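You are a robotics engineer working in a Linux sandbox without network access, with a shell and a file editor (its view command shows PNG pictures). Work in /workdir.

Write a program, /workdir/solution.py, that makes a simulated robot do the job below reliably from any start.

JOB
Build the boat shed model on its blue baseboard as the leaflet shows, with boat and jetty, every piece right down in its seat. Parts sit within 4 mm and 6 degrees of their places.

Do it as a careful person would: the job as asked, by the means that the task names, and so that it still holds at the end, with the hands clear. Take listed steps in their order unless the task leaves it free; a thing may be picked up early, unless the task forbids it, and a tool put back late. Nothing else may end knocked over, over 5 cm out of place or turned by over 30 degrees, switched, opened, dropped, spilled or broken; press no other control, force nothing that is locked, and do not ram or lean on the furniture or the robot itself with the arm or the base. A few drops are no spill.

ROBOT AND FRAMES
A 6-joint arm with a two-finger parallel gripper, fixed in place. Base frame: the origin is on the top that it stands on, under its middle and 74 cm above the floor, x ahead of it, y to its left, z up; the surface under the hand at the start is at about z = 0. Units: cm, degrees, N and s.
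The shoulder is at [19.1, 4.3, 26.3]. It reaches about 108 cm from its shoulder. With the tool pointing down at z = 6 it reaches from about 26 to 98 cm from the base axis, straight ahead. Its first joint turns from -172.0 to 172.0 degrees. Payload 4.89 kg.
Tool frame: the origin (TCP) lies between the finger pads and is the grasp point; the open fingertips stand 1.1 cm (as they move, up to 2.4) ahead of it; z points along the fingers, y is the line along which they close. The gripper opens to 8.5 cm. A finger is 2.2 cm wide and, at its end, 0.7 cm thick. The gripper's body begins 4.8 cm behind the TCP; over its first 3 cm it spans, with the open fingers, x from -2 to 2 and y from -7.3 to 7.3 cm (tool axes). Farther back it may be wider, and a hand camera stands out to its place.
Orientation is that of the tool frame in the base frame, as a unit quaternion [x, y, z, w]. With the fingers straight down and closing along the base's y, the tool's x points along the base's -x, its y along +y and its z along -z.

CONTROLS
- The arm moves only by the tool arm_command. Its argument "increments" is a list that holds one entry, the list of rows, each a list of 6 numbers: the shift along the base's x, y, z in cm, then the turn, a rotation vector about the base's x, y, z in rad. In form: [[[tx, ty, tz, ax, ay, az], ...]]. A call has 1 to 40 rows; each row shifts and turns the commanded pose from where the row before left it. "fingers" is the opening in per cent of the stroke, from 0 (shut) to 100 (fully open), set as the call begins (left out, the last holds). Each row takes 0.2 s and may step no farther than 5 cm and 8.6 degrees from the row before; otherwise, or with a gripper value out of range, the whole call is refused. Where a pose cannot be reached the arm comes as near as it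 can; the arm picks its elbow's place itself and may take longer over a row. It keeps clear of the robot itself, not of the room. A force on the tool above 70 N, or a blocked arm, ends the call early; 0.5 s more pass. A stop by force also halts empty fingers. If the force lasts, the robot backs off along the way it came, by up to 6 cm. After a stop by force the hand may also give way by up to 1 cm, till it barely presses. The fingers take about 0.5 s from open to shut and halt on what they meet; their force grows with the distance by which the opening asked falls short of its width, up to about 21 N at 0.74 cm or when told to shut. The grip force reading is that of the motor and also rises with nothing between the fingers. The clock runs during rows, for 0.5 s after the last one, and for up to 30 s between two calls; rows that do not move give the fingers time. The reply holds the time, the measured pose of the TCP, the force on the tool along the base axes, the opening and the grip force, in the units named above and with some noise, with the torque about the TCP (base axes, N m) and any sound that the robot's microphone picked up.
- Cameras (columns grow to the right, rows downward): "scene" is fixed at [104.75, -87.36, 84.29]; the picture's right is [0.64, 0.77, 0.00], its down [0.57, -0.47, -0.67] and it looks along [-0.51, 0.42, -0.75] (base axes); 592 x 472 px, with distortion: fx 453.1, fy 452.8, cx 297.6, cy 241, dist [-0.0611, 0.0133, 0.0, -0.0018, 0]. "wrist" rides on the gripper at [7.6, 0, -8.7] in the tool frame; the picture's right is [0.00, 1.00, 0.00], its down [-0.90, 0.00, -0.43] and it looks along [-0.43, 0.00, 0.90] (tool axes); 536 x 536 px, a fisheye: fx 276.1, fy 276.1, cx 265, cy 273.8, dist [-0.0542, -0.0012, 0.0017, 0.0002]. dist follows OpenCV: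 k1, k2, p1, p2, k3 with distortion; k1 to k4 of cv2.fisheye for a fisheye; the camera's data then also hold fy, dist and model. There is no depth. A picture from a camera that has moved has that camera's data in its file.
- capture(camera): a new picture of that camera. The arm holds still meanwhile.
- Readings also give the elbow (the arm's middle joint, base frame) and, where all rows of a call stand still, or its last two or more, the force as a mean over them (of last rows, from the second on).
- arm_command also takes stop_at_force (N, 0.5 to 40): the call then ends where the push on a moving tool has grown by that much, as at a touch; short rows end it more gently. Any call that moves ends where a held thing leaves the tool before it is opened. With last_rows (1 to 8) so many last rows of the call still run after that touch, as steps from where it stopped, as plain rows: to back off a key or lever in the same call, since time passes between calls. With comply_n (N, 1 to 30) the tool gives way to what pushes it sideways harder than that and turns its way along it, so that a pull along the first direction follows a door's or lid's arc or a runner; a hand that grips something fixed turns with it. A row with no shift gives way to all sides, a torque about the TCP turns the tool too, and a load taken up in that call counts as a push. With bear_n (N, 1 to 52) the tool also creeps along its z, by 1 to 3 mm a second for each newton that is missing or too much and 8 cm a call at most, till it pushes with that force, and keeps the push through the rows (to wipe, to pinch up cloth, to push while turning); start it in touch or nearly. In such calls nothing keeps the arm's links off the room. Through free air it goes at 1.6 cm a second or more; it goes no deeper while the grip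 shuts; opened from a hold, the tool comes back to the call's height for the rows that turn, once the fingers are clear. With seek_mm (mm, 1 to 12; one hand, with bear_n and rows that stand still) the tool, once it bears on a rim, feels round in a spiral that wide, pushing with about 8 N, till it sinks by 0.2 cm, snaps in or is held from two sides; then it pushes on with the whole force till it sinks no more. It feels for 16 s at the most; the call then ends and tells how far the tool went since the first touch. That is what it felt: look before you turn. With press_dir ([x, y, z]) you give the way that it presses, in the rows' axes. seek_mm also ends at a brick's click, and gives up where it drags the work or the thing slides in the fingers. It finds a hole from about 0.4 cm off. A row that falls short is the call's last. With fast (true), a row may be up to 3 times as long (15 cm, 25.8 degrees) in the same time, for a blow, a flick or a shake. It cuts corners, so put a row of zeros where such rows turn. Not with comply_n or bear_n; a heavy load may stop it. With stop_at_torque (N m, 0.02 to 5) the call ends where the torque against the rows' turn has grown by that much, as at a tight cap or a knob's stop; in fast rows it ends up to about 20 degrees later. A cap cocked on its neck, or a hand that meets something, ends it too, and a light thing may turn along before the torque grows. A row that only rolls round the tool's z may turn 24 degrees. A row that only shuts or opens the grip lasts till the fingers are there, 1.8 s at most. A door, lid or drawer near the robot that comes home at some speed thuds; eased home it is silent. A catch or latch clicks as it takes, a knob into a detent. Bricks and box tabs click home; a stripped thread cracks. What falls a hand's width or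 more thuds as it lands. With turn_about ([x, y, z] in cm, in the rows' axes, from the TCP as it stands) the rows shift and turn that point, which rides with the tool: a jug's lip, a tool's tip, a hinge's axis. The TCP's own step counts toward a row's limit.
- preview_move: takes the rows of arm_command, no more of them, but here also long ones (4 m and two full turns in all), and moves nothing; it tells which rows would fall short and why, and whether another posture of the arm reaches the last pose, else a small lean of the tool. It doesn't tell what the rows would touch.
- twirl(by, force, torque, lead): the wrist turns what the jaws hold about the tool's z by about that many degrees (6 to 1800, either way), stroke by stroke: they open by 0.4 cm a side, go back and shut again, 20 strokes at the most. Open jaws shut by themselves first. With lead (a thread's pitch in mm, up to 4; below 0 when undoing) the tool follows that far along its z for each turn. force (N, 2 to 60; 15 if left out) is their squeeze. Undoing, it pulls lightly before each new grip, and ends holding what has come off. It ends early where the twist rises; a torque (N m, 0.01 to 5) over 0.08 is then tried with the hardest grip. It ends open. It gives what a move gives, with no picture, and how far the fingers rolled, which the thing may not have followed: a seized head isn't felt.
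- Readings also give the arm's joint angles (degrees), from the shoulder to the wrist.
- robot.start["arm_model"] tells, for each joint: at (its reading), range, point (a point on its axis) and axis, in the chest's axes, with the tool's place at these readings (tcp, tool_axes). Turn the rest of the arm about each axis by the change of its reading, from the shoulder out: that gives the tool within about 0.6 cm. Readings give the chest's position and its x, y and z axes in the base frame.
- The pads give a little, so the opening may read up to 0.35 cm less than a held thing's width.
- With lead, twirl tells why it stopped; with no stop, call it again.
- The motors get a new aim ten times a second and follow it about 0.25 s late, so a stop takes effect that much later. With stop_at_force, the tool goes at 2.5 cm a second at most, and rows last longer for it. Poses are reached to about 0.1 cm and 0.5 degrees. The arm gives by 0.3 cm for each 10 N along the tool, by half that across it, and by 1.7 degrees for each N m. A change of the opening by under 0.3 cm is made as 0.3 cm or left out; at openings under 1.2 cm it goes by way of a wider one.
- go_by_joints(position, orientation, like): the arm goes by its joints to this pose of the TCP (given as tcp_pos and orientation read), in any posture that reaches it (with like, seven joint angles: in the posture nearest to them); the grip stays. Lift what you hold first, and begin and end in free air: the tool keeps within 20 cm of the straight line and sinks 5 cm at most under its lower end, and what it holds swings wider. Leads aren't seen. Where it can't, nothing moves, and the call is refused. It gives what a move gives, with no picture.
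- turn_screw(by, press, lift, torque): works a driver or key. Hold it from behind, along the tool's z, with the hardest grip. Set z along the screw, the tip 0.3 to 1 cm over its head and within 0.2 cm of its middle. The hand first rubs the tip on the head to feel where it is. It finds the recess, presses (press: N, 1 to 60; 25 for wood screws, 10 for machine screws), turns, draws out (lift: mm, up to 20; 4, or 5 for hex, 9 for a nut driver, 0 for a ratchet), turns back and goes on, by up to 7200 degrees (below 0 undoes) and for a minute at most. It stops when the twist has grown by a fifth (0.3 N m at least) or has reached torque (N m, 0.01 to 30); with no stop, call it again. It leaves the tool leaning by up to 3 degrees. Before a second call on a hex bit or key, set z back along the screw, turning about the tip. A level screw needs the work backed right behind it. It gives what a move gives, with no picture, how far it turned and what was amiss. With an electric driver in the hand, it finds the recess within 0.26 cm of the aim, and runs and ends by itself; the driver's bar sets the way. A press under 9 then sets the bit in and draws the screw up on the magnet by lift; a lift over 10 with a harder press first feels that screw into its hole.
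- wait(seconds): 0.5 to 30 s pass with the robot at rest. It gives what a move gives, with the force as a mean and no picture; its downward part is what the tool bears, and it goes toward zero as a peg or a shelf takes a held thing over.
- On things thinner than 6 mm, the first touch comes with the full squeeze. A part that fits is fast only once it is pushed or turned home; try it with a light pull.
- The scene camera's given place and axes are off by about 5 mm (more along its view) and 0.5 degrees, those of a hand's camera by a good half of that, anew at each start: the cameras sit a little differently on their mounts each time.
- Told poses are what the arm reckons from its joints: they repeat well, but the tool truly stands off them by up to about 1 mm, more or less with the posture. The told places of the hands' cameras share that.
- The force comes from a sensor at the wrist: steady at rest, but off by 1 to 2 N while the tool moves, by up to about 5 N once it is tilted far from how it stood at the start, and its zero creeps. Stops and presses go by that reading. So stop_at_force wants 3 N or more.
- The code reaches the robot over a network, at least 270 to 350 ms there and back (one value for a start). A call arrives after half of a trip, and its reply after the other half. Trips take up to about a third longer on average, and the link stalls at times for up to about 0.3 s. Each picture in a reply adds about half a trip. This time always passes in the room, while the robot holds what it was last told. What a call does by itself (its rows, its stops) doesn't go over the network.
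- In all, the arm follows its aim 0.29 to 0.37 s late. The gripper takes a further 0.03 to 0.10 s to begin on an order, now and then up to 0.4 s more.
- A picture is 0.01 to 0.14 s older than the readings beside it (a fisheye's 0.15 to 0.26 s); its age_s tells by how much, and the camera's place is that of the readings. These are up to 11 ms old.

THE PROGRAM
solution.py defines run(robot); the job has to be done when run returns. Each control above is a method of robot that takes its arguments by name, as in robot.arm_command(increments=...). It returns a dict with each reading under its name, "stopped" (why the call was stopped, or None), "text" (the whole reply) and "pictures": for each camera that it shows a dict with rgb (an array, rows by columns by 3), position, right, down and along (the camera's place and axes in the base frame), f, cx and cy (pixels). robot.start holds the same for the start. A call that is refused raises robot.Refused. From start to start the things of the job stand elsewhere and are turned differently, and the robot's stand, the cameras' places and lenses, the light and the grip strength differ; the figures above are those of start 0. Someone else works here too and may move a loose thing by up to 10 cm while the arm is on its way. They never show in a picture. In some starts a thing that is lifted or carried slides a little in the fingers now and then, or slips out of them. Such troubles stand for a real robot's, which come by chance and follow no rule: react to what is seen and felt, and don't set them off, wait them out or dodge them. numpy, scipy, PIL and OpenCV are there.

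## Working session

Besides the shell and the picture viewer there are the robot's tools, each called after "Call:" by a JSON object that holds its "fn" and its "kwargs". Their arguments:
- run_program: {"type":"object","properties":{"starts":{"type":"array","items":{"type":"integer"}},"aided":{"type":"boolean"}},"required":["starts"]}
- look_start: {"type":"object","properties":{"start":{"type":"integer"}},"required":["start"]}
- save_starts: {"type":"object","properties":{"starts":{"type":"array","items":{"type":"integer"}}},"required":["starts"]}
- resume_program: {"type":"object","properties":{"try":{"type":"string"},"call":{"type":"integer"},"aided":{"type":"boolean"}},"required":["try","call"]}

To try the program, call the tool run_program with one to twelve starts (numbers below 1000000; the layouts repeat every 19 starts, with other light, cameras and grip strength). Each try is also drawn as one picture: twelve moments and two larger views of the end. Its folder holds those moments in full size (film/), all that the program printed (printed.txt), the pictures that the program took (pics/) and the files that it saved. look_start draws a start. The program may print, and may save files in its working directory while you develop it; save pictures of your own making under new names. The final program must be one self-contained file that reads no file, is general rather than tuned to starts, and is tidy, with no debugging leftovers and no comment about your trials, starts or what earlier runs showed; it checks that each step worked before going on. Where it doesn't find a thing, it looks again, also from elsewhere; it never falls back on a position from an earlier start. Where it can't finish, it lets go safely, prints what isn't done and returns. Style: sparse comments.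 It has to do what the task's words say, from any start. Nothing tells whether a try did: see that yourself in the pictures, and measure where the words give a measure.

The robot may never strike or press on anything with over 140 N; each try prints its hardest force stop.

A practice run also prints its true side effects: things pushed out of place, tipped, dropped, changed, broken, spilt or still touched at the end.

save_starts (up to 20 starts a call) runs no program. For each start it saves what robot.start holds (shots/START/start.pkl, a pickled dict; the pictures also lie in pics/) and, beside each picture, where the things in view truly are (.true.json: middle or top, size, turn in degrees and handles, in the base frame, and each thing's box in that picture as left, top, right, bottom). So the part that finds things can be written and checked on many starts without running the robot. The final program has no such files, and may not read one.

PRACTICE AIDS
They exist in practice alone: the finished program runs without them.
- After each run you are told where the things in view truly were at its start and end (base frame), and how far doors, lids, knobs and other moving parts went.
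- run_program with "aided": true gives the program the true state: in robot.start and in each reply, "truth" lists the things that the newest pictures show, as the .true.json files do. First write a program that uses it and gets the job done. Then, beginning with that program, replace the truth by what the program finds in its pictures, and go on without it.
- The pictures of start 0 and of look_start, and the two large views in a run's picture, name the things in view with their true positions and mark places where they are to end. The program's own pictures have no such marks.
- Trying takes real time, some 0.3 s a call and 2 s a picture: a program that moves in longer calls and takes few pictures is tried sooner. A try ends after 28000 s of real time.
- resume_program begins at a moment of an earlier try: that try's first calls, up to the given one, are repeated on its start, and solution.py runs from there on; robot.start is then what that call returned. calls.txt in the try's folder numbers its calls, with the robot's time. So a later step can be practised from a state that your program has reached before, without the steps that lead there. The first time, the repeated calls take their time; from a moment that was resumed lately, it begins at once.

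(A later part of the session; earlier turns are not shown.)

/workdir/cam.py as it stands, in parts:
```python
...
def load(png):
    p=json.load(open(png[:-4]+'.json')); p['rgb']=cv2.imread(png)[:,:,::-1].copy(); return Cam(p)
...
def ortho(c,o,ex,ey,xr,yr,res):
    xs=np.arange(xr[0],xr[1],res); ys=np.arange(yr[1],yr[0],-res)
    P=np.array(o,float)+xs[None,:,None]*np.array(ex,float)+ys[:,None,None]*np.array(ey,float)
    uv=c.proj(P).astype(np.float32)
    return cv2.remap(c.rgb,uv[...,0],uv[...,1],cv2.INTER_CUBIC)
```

View /workdir/tmp/o1.png

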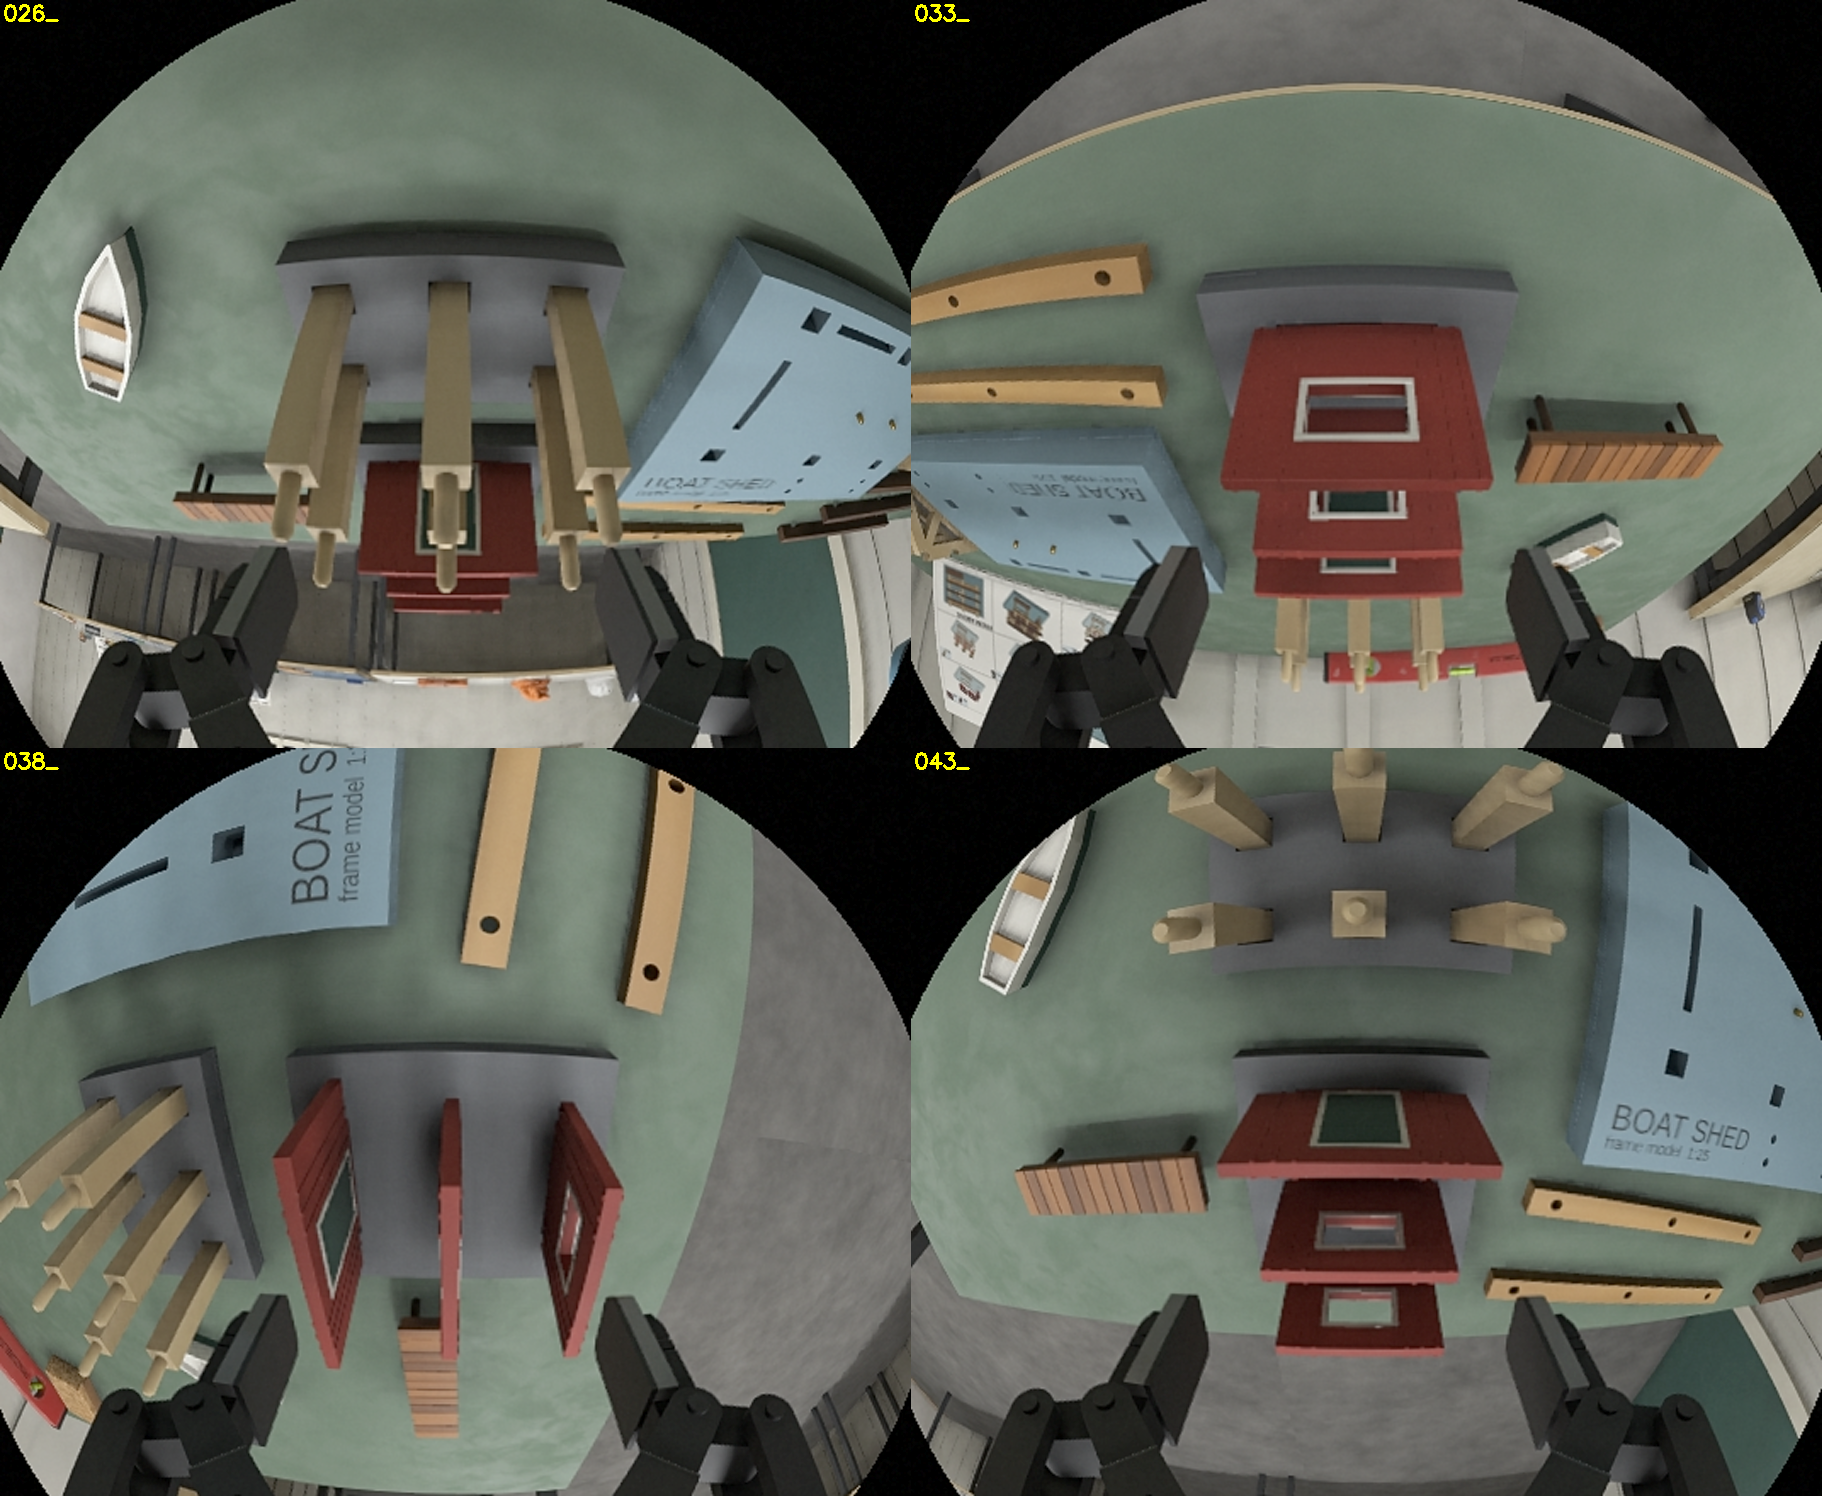

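View /workdir/tmp/o.png

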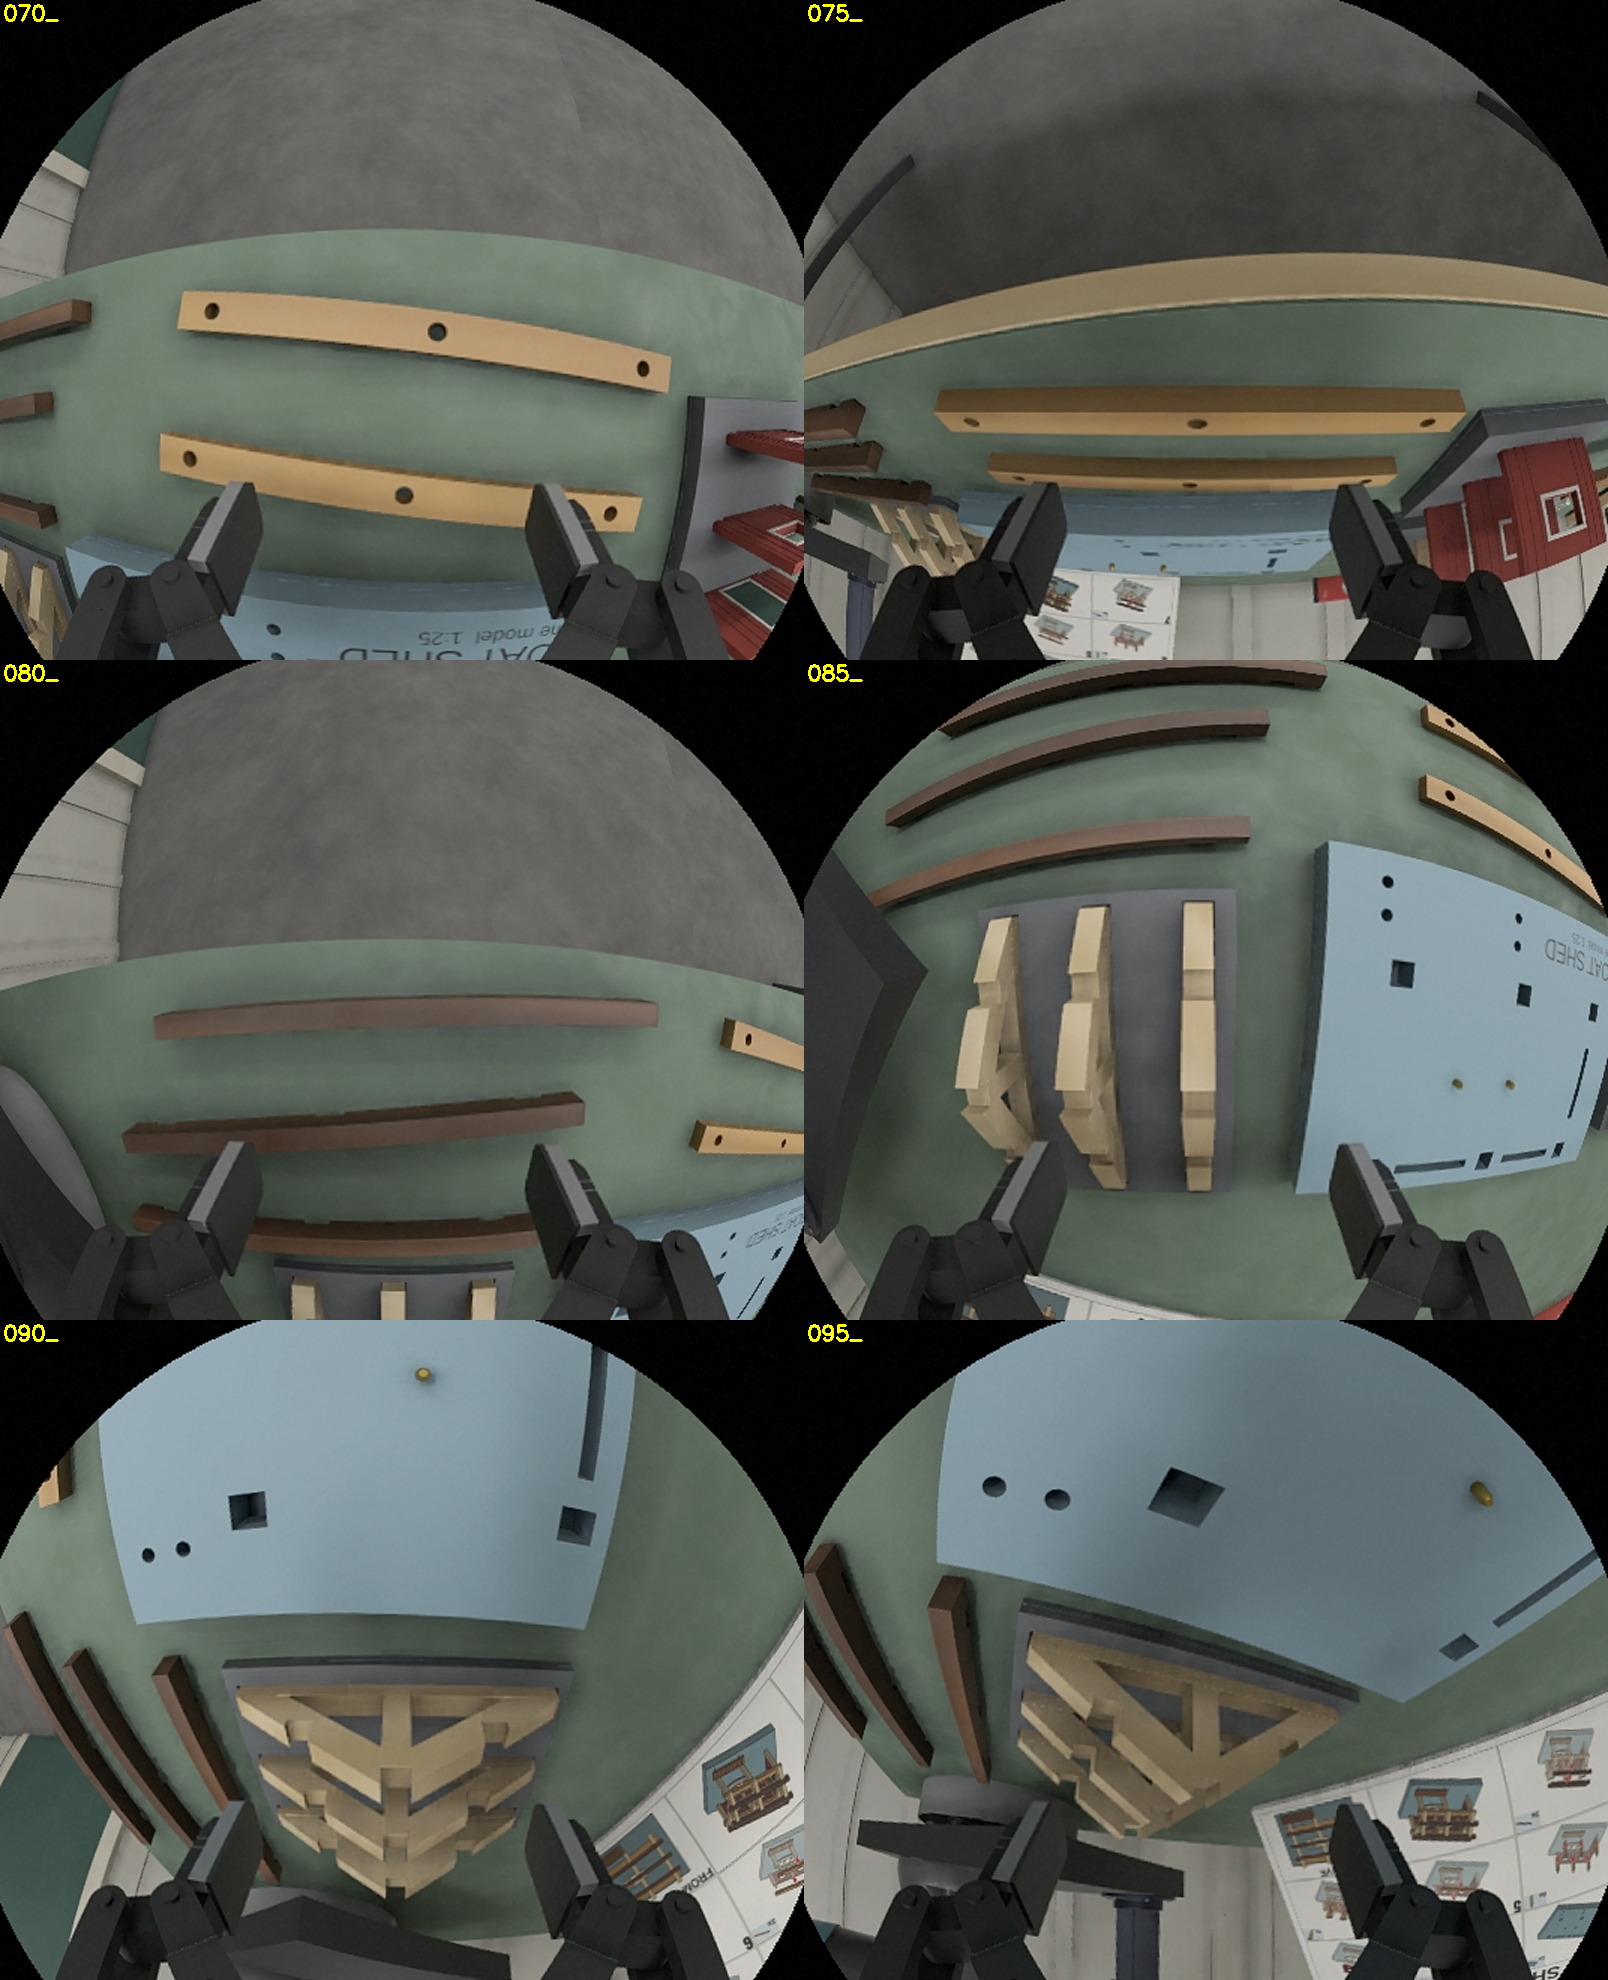

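```bash
cd /workdir; cat > grid.py <<'E'
from cam import *
def gridded(c,o,ex,ey,xr,yr,res,step=1,gam=.75):
    im=ortho(c,o,ex,ey,xr,yr,res)[:,:,::-1].copy(); im=(255*(im/255.)**gam).astype(np.uint8)
    for x in np.arange(np.ceil(xr[0]),xr[1],step):
        for y in np.arange(np.ceil(yr[0]),yr[1],step):
            cv2.circle(im,(int(round((x-xr[0])/res)),int(round((yr[1]-y)/res))),1,(0,0,255) if (x%5 or y%5) else (0,255,255),-1)
        cv2.putText(im,'%g'%x,(int((x-xr[0])/res)-8,12),0,.4,(255,255,255),1)
    for y in np.arange(np.ceil(yr[0]),yr[1],step): cv2.putText(im,'%g'%y,(2,int((yr[1]-y)/res)+4),0,.4,(255,255,255),1)
    return im
def ax(deg):
    a=np.radians(deg); return np.array([np.cos(a),np.sin(a),0]),np.array([-np.sin(a),np.cos(a),0])
E
python3 -c "
from grid import *
c=load('runs/003_start10/pics/005_wrist.png')
ex,ey=ax(133)
cv2.imwrite('tmp/o.png',gridded(c,[35.2,-48.4,3],ex,ey,(-16,16),(-11,11),.025))
for f in ['005','010','015']:
    c=load(f'runs/003_start10/pics/{f}_wrist.png')
    for z in (2.6,3.0):
        im=ortho(c,[35.2,-48.4,z],ex,ey,(-14,14),(-9.7,9.7),.02).astype(float).mean(2)
        bg=cv2.medianBlur(im.astype(np.uint8),255); n,l,st,ce=cv2.connectedComponentsWithStats((im<bg*.68).astype(np.uint8))
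        print(f,z,[(round(-14+x*.02,2),round(9.7-y*.02,2),round(s[2]*.02,2),round(s[3]*.02,2)) for s,(x,y) in zip(st[1:],ce[1:].tolist()) if s[4]>800 and s[4]>.6*s[2]*s[3]].__repr__().replace('np.float64',''))
"

```

```text
005 2.6 [(-0.27, 8.71, (1.44), (1.46)), (9.87, 8.71, (1.48), (1.48)), (4.83, 8.72, (6.14), (0.7)), (-10.42, 2.6, (0.74), (6.18)), (-10.43, -3.47, (1.5), (1.52)), (-0.25, -3.47, (1.5), (1.5)), (9.9, -3.46, (1.48), (1.5)), (11.13, -6.5, (0.68), (0.7)), (0.97, -6.51, (0.7), (0.7)), (11.14, -8.34, (0.72), (0.7)), (0.97, -8.35, (0.74), (0.68))]
005 3.0 [(-0.27, 8.54, (1.42), (1.44)), (9.68, 8.54, (1.46), (1.44)), (4.74, 8.55, (6.04), (0.68)), (-10.22, 2.55, (0.72), (6.04)), (-10.23, -3.4, (1.48), (1.48)), (-0.24, -3.4, (1.46), (1.46)), (9.71, -3.4, (1.44), (1.46)), (10.91, -6.38, (0.66), (0.7)), (0.96, -6.39, (0.68), (0.7)), (10.93, -8.17, (0.72), (0.68)), (0.96, -8.19, (0.7), (0.68))]
010 2.6 [(9.73, 8.8, (1.52), (1.52)), (-0.5, 8.79, (1.52), (1.5)), (4.61, 8.81, (6.22), (0.72)), (-10.75, 2.64, (0.76), (6.22)), (-0.61, 2.72, (0.76), (0.58)), (-0.49, -3.48, (1.52), (1.54)), (9.77, -3.47, (1.5), (1.52)), (-10.78, -3.5, (1.56), (1.54)), (0.74, -6.57, (0.7), (0.74)), (11.01, -6.55, (0.72), (0.74)), (11.02, -8.41, (0.74), (0.74)), (0.74, -8.42, (0.74), (0.72))]
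010 3.0 [(9.71, 8.62, (1.48), (1.48)), (-0.3, 8.61, (1.48), (1.48)), (4.69, 8.62, (6.08), (0.68)), (-10.33, 2.59, (0.74), (6.08)), (-0.41, 2.67, (0.76), (0.56)), (-10.34, -3.42, (1.5), (1.48)), (-0.28, -3.39, (1.5), (1.5)), (9.75, -3.39, (1.48), (1.48)), (10.96, -6.4, (0.7), (0.72)), (0.92, -6.41, (0.68), (0.72)), (0.92, -8.23, (0.74), (0.7)), (10.97, -8.21, (0.72), (0.72))]
015 2.6 [(-10.24, 9.33, (2.22), (0.82)), (-7.13, 8.44, (2.06), (2.5)), (-2.96, 9.51, (1.98), (0.46)), (0.07, 9.3, (1.52), (0.86)), (3.24, 9.47, (2.38), (0.5)), (7.19, 9.44, (2.24), (0.52)), (-10.43, 3.37, (0.76), (6.36)), (0.08, 3.62, (0.56), (1.24)), (5.38, 3.63, (0.66), (1.2)), (-10.43, -2.92, (1.56), (1.54)), (0.09, -2.92, (1.54), (1.52)), (10.48, -2.92, (1.52), (1.5)), (11.75, -6.03, (0.72), (0.72)), (1.35, -6.04, (0.72), (0.72)), (1.36, -7.92, (0.74), (0.74)), (11.76, -7.89, (0.7), (0.72))]
015 3.0 [(-9.91, 8.97, (2.16), (1.44)), (0.13, 8.96, (1.48), (1.44)), (5.15, 8.9, (6.08), (0.7)), (-10.03, 2.92, (0.72), (6.14)), (0.14, 3.17, (0.54), (1.2)), (5.27, 3.17, (0.64), (1.16)), (-10.03, -3.16, (1.52), (1.48)), (0.15, -3.16, (1.48), (1.48)), (10.21, -3.16, (1.46), (1.44)), (1.37, -6.18, (0.72), (0.7)), (11.44, -6.17, (0.7), (0.7)), (11.44, -7.97, (0.68), (0.72)), (1.38, -8.0, (0.72), (0.7))]
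```

View /workdir/tmp/o.png

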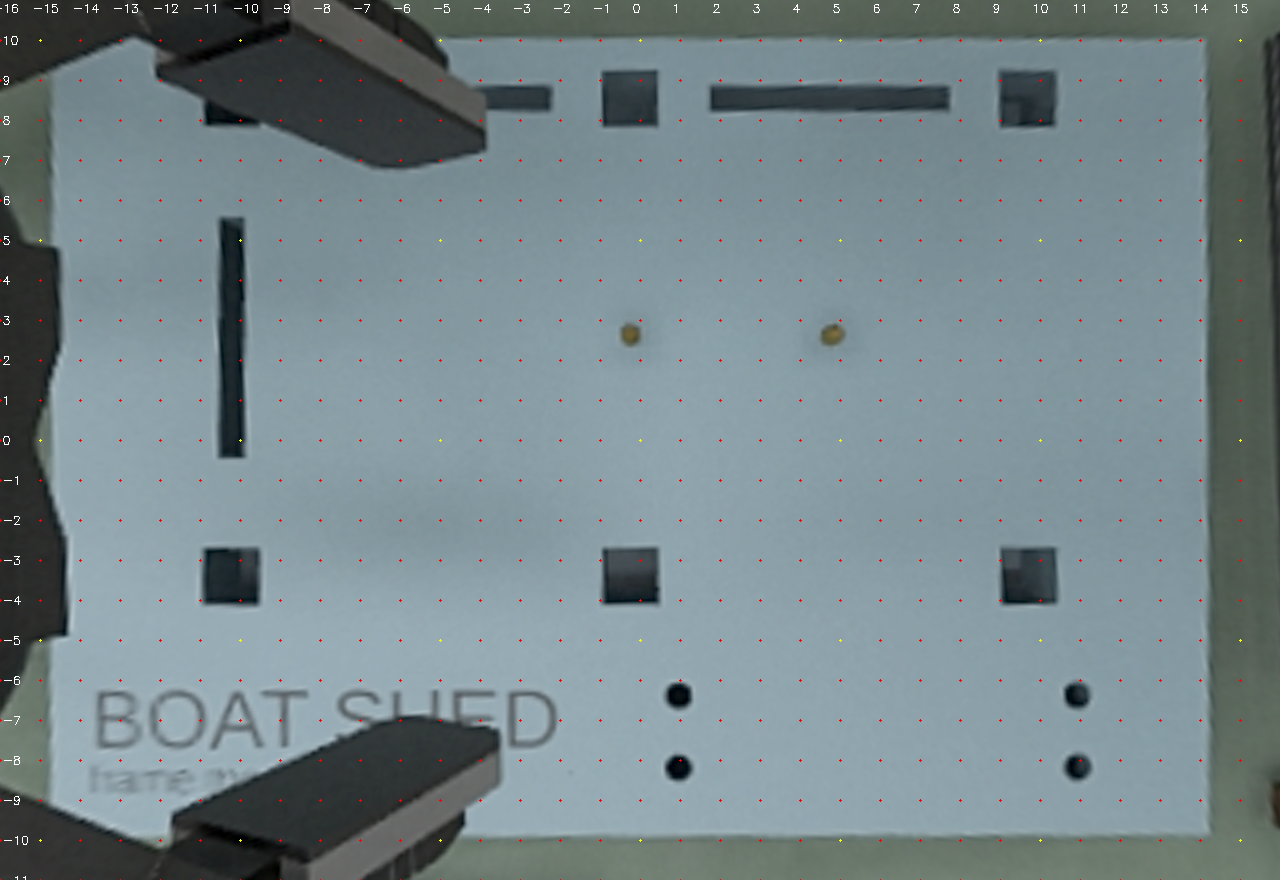

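```bash
cd /workdir; cat > kin.py <<'E'
import numpy as np,pickle,json
from scipy.spatial.transform import Rotation as Rot
def truth(i):
    d={}
    for c in ['scene','wrist']:
        for t in json.load(open(f'shots/{i}/pics/000_{c}.true.json'))['things']: d[(t['name'],tuple(t['centre']))]=t
    return list(d.values())
E
python3 -c "
from kin import *
for i in range(19):
    s=pickle.load(open(f'shots/{i}/start.pkl','rb')); m=s['arm_model']; P=np.array(m['point']); A=np.array(m['axis'])
    ax=A[1]; f=lambda v:v-ax*(v@ax)
    if i<4: print(s['chest position'],P[0],'sh',round((P[1]-P[0])@ax,2),np.round(f(P[1]-P[0]),2),'L',[round(np.linalg.norm(f(P[b]-P[a])),2) for a,b in [(1,3),(3,4),(4,5),(5,6)]],'lat',[round((P[k]-P[0])@ax,2) for k in range(7)],np.linalg.norm(P[6]-m['tcp']),m['range'])
for i in range(19):
    s=pickle.load(open(f'shots/{i}/start.pkl','rb')); m=s['arm_model']
    o=np.array(m['point'][0])+s['chest position']
    out=[]
    for t in truth(i):
        if 'boat' in t['name'].split()[-1] or 'jetty' in t['name']:
            d=np.array(t['centre'])[:2]-o[:2]; az=np.degrees(np.arctan2(d[1],d[0]))
            out.append((t['name'][-5:],t['centre'][:2],t['yaw'],round(float(np.hypot(*d)),1),int((t['yaw']-az+180)%360-180)))
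    print(i,np.round(o,1),out)
"

```

```text
[-0.01, -0.0, 26.28] [6. 0. 0.] sh 13.8 [-0.  0.  0.] L [np.float64(42.5), np.float64(39.19), np.float64(0.01), np.float64(14.14)] lat [np.float64(0.0), np.float64(13.8), np.float64(13.8), np.float64(0.7), np.float64(0.7), np.float64(13.41), np.float64(13.39)] 14.20001760562289 [[-170.0, 170.0], [-95.0, 112.0], [0.0, 0.0], [2.0, 164.0], [-66.0, 273.0], [-170.0, 170.0], [-175.0, 175.0]]
[0.01, 0.0, 26.3] [6. 0. 0.] sh 13.8 [-0.  0.  0.] L [np.float64(42.5), np.float64(39.2), np.float64(0.0), np.float64(14.14)] lat [np.float64(0.0), np.float64(13.8), np.float64(13.8), np.float64(0.7), np.float64(0.7), np.float64(13.4), np.float64(13.37)] 14.210102040449954 [[-170.0, 170.0], [-95.0, 112.0], [0.0, 0.0], [2.0, 164.0], [-66.0, 273.0], [-170.0, 170.0], [-175.0, 175.0]]
[-0.0, 0.0, 26.29] [6. 0. 0.] sh 13.8 [-0.  0.  0.] L [np.float64(42.51), np.float64(39.2), np.float64(0.0), np.float64(14.14)] lat [np.float64(0.0), np.float64(13.8), np.float64(13.8), np.float64(0.7), np.float64(0.71), np.float64(13.4), np.float64(13.4)] 14.20001760562289 [[-170.0, 170.0], [-95.0, 112.0], [0.0, 0.0], [2.0, 164.0], [-66.0, 273.0], [-170.0, 170.0], [-175.0, 175.0]]
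[0.02, -0.0, 26.31] [6. 0. 0.] sh 13.8 [ 0. -0.  0.] L [np.float64(42.51), np.float64(39.2), np.float64(0.0), np.float64(14.14)] lat [np.float64(0.0), np.float64(13.8), np.float64(13.8), np.float64(0.7), np.float64(0.7), np.float64(13.39), np.float64(13.39)] 14.210003518648403 [[-170.0, 170.0], [-95.0, 112.0], [0.0, 0.0], [2.0, 164.0], [-66.0, 273.0], [-170.0, 170.0], [-175.0, 175.0]]
0 [ 6.   0.  26.3] [(' boat', [57.1, -81.1], 32.0, 95.9, 89), ('jetty', [68.8, -73.6], -7.0, 96.8, 42)]
1 [ 6.   0.  26.3] [(' boat', [55.3, -86.8], -51.0, 99.8, 9), ('jetty', [69.7, -81.9], -99.0, 103.7, -46)]
2 [ 6.   0.  26.3] [(' boat', [59.1, -82.4], -71.0, 98.0, -13), ('jetty', [71.3, -72.9], -143.0, 97.9, -94)]
3 [ 6.   0.  26.3] [(' boat', [60.8, -81.5], -171.0, 98.2, -114), ('jetty', [79.0, -71.5], 0.0, 102.2, 44)]
4 [ 6.  -0.  26.3] [(' boat', [63.3, -79.8], 19.0, 98.2, 73), ('jetty', [80.6, -68.7], -42.0, 101.4, 0)]
5 [ 6.  -0.  26.3] [(' boat', [60.6, -87.6], -148.0, 103.2, -89), ('jetty', [77.3, -65.2], 59.0, 96.6, 101)]
6 [ 6.  -0.  26.3] [(' boat', [49.9, -84.6], -29.0, 95.3, 33), ('jetty', [70.4, -71.6], -131.0, 96.3, -82)]
7 [ 6.   0.  26.3] [(' boat', [61.0, -88.6], -120.0, 104.3, -61), ('jetty', [79.3, -74.4], 111.0, 104.4, 156)]
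8 [ 6.   0.  26.3] [(' boat', [35.1, -83.6], -113.0, 88.5, -42), ('jetty', [72.6, -67.7], -180.0, 95.0, -134)]
9 [ 6.   0.  26.3] [(' boat', [70.8, -82.7], -43.0, 105.1, 8), ('jetty', [75.6, -70.7], 33.0, 99.2, 78)]
10 [ 6.   0.  26.3] [(' boat', [61.2, -84.2], -170.0, 100.7, -113), ('jetty', [71.7, -69.7], 136.0, 95.8, -177)]
11 [ 6.  -0.  26.3] [(' boat', [65.5, -84.4], -62.0, 103.3, -7), ('jetty', [75.8, -74.6], 72.0, 102.1, 118)]
12 [ 6.   0.  26.3] [(' boat', [65.6, -76.8], -142.0, 97.2, -89), ('jetty', [80.4, -75.3], -104.0, 105.8, -58)]
13 [ 6.   0.  26.3] [(' boat', [67.4, -83.2], 55.0, 103.4, 108), ('jetty', [74.4, -69.0], 124.0, 97.2, 169)]
14 [ 6.   0.  26.3] [(' boat', [63.9, -82.7], 107.0, 101.0, 161), ('jetty', [73.7, -76.3], -14.0, 102.0, 34)]
15 [ 6.   0.  26.3] [(' boat', [63.1, -80.3], 88.0, 98.5, 142), ('jetty', [78.5, -70.4], -11.0, 101.1, 33)]
16 [ 6.   0.  26.3] [(' boat', [67.7, -82.8], -147.0, 103.3, -93), ('jetty', [71.9, -68.4], 46.0, 95.0, 92)]
17 [ 6.  -0.  26.3] [(' boat', [55.4, -89.1], 92.0, 101.9, 152), ('jetty', [69.4, -77.8], -167.0, 100.3, -116)]
18 [ 6.   0.  26.3] [(' boat', [45.6, -88.0], -174.0, 96.5, -108), ('jetty', [68.5, -74.5], 177.0, 97.2, -132)]
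```

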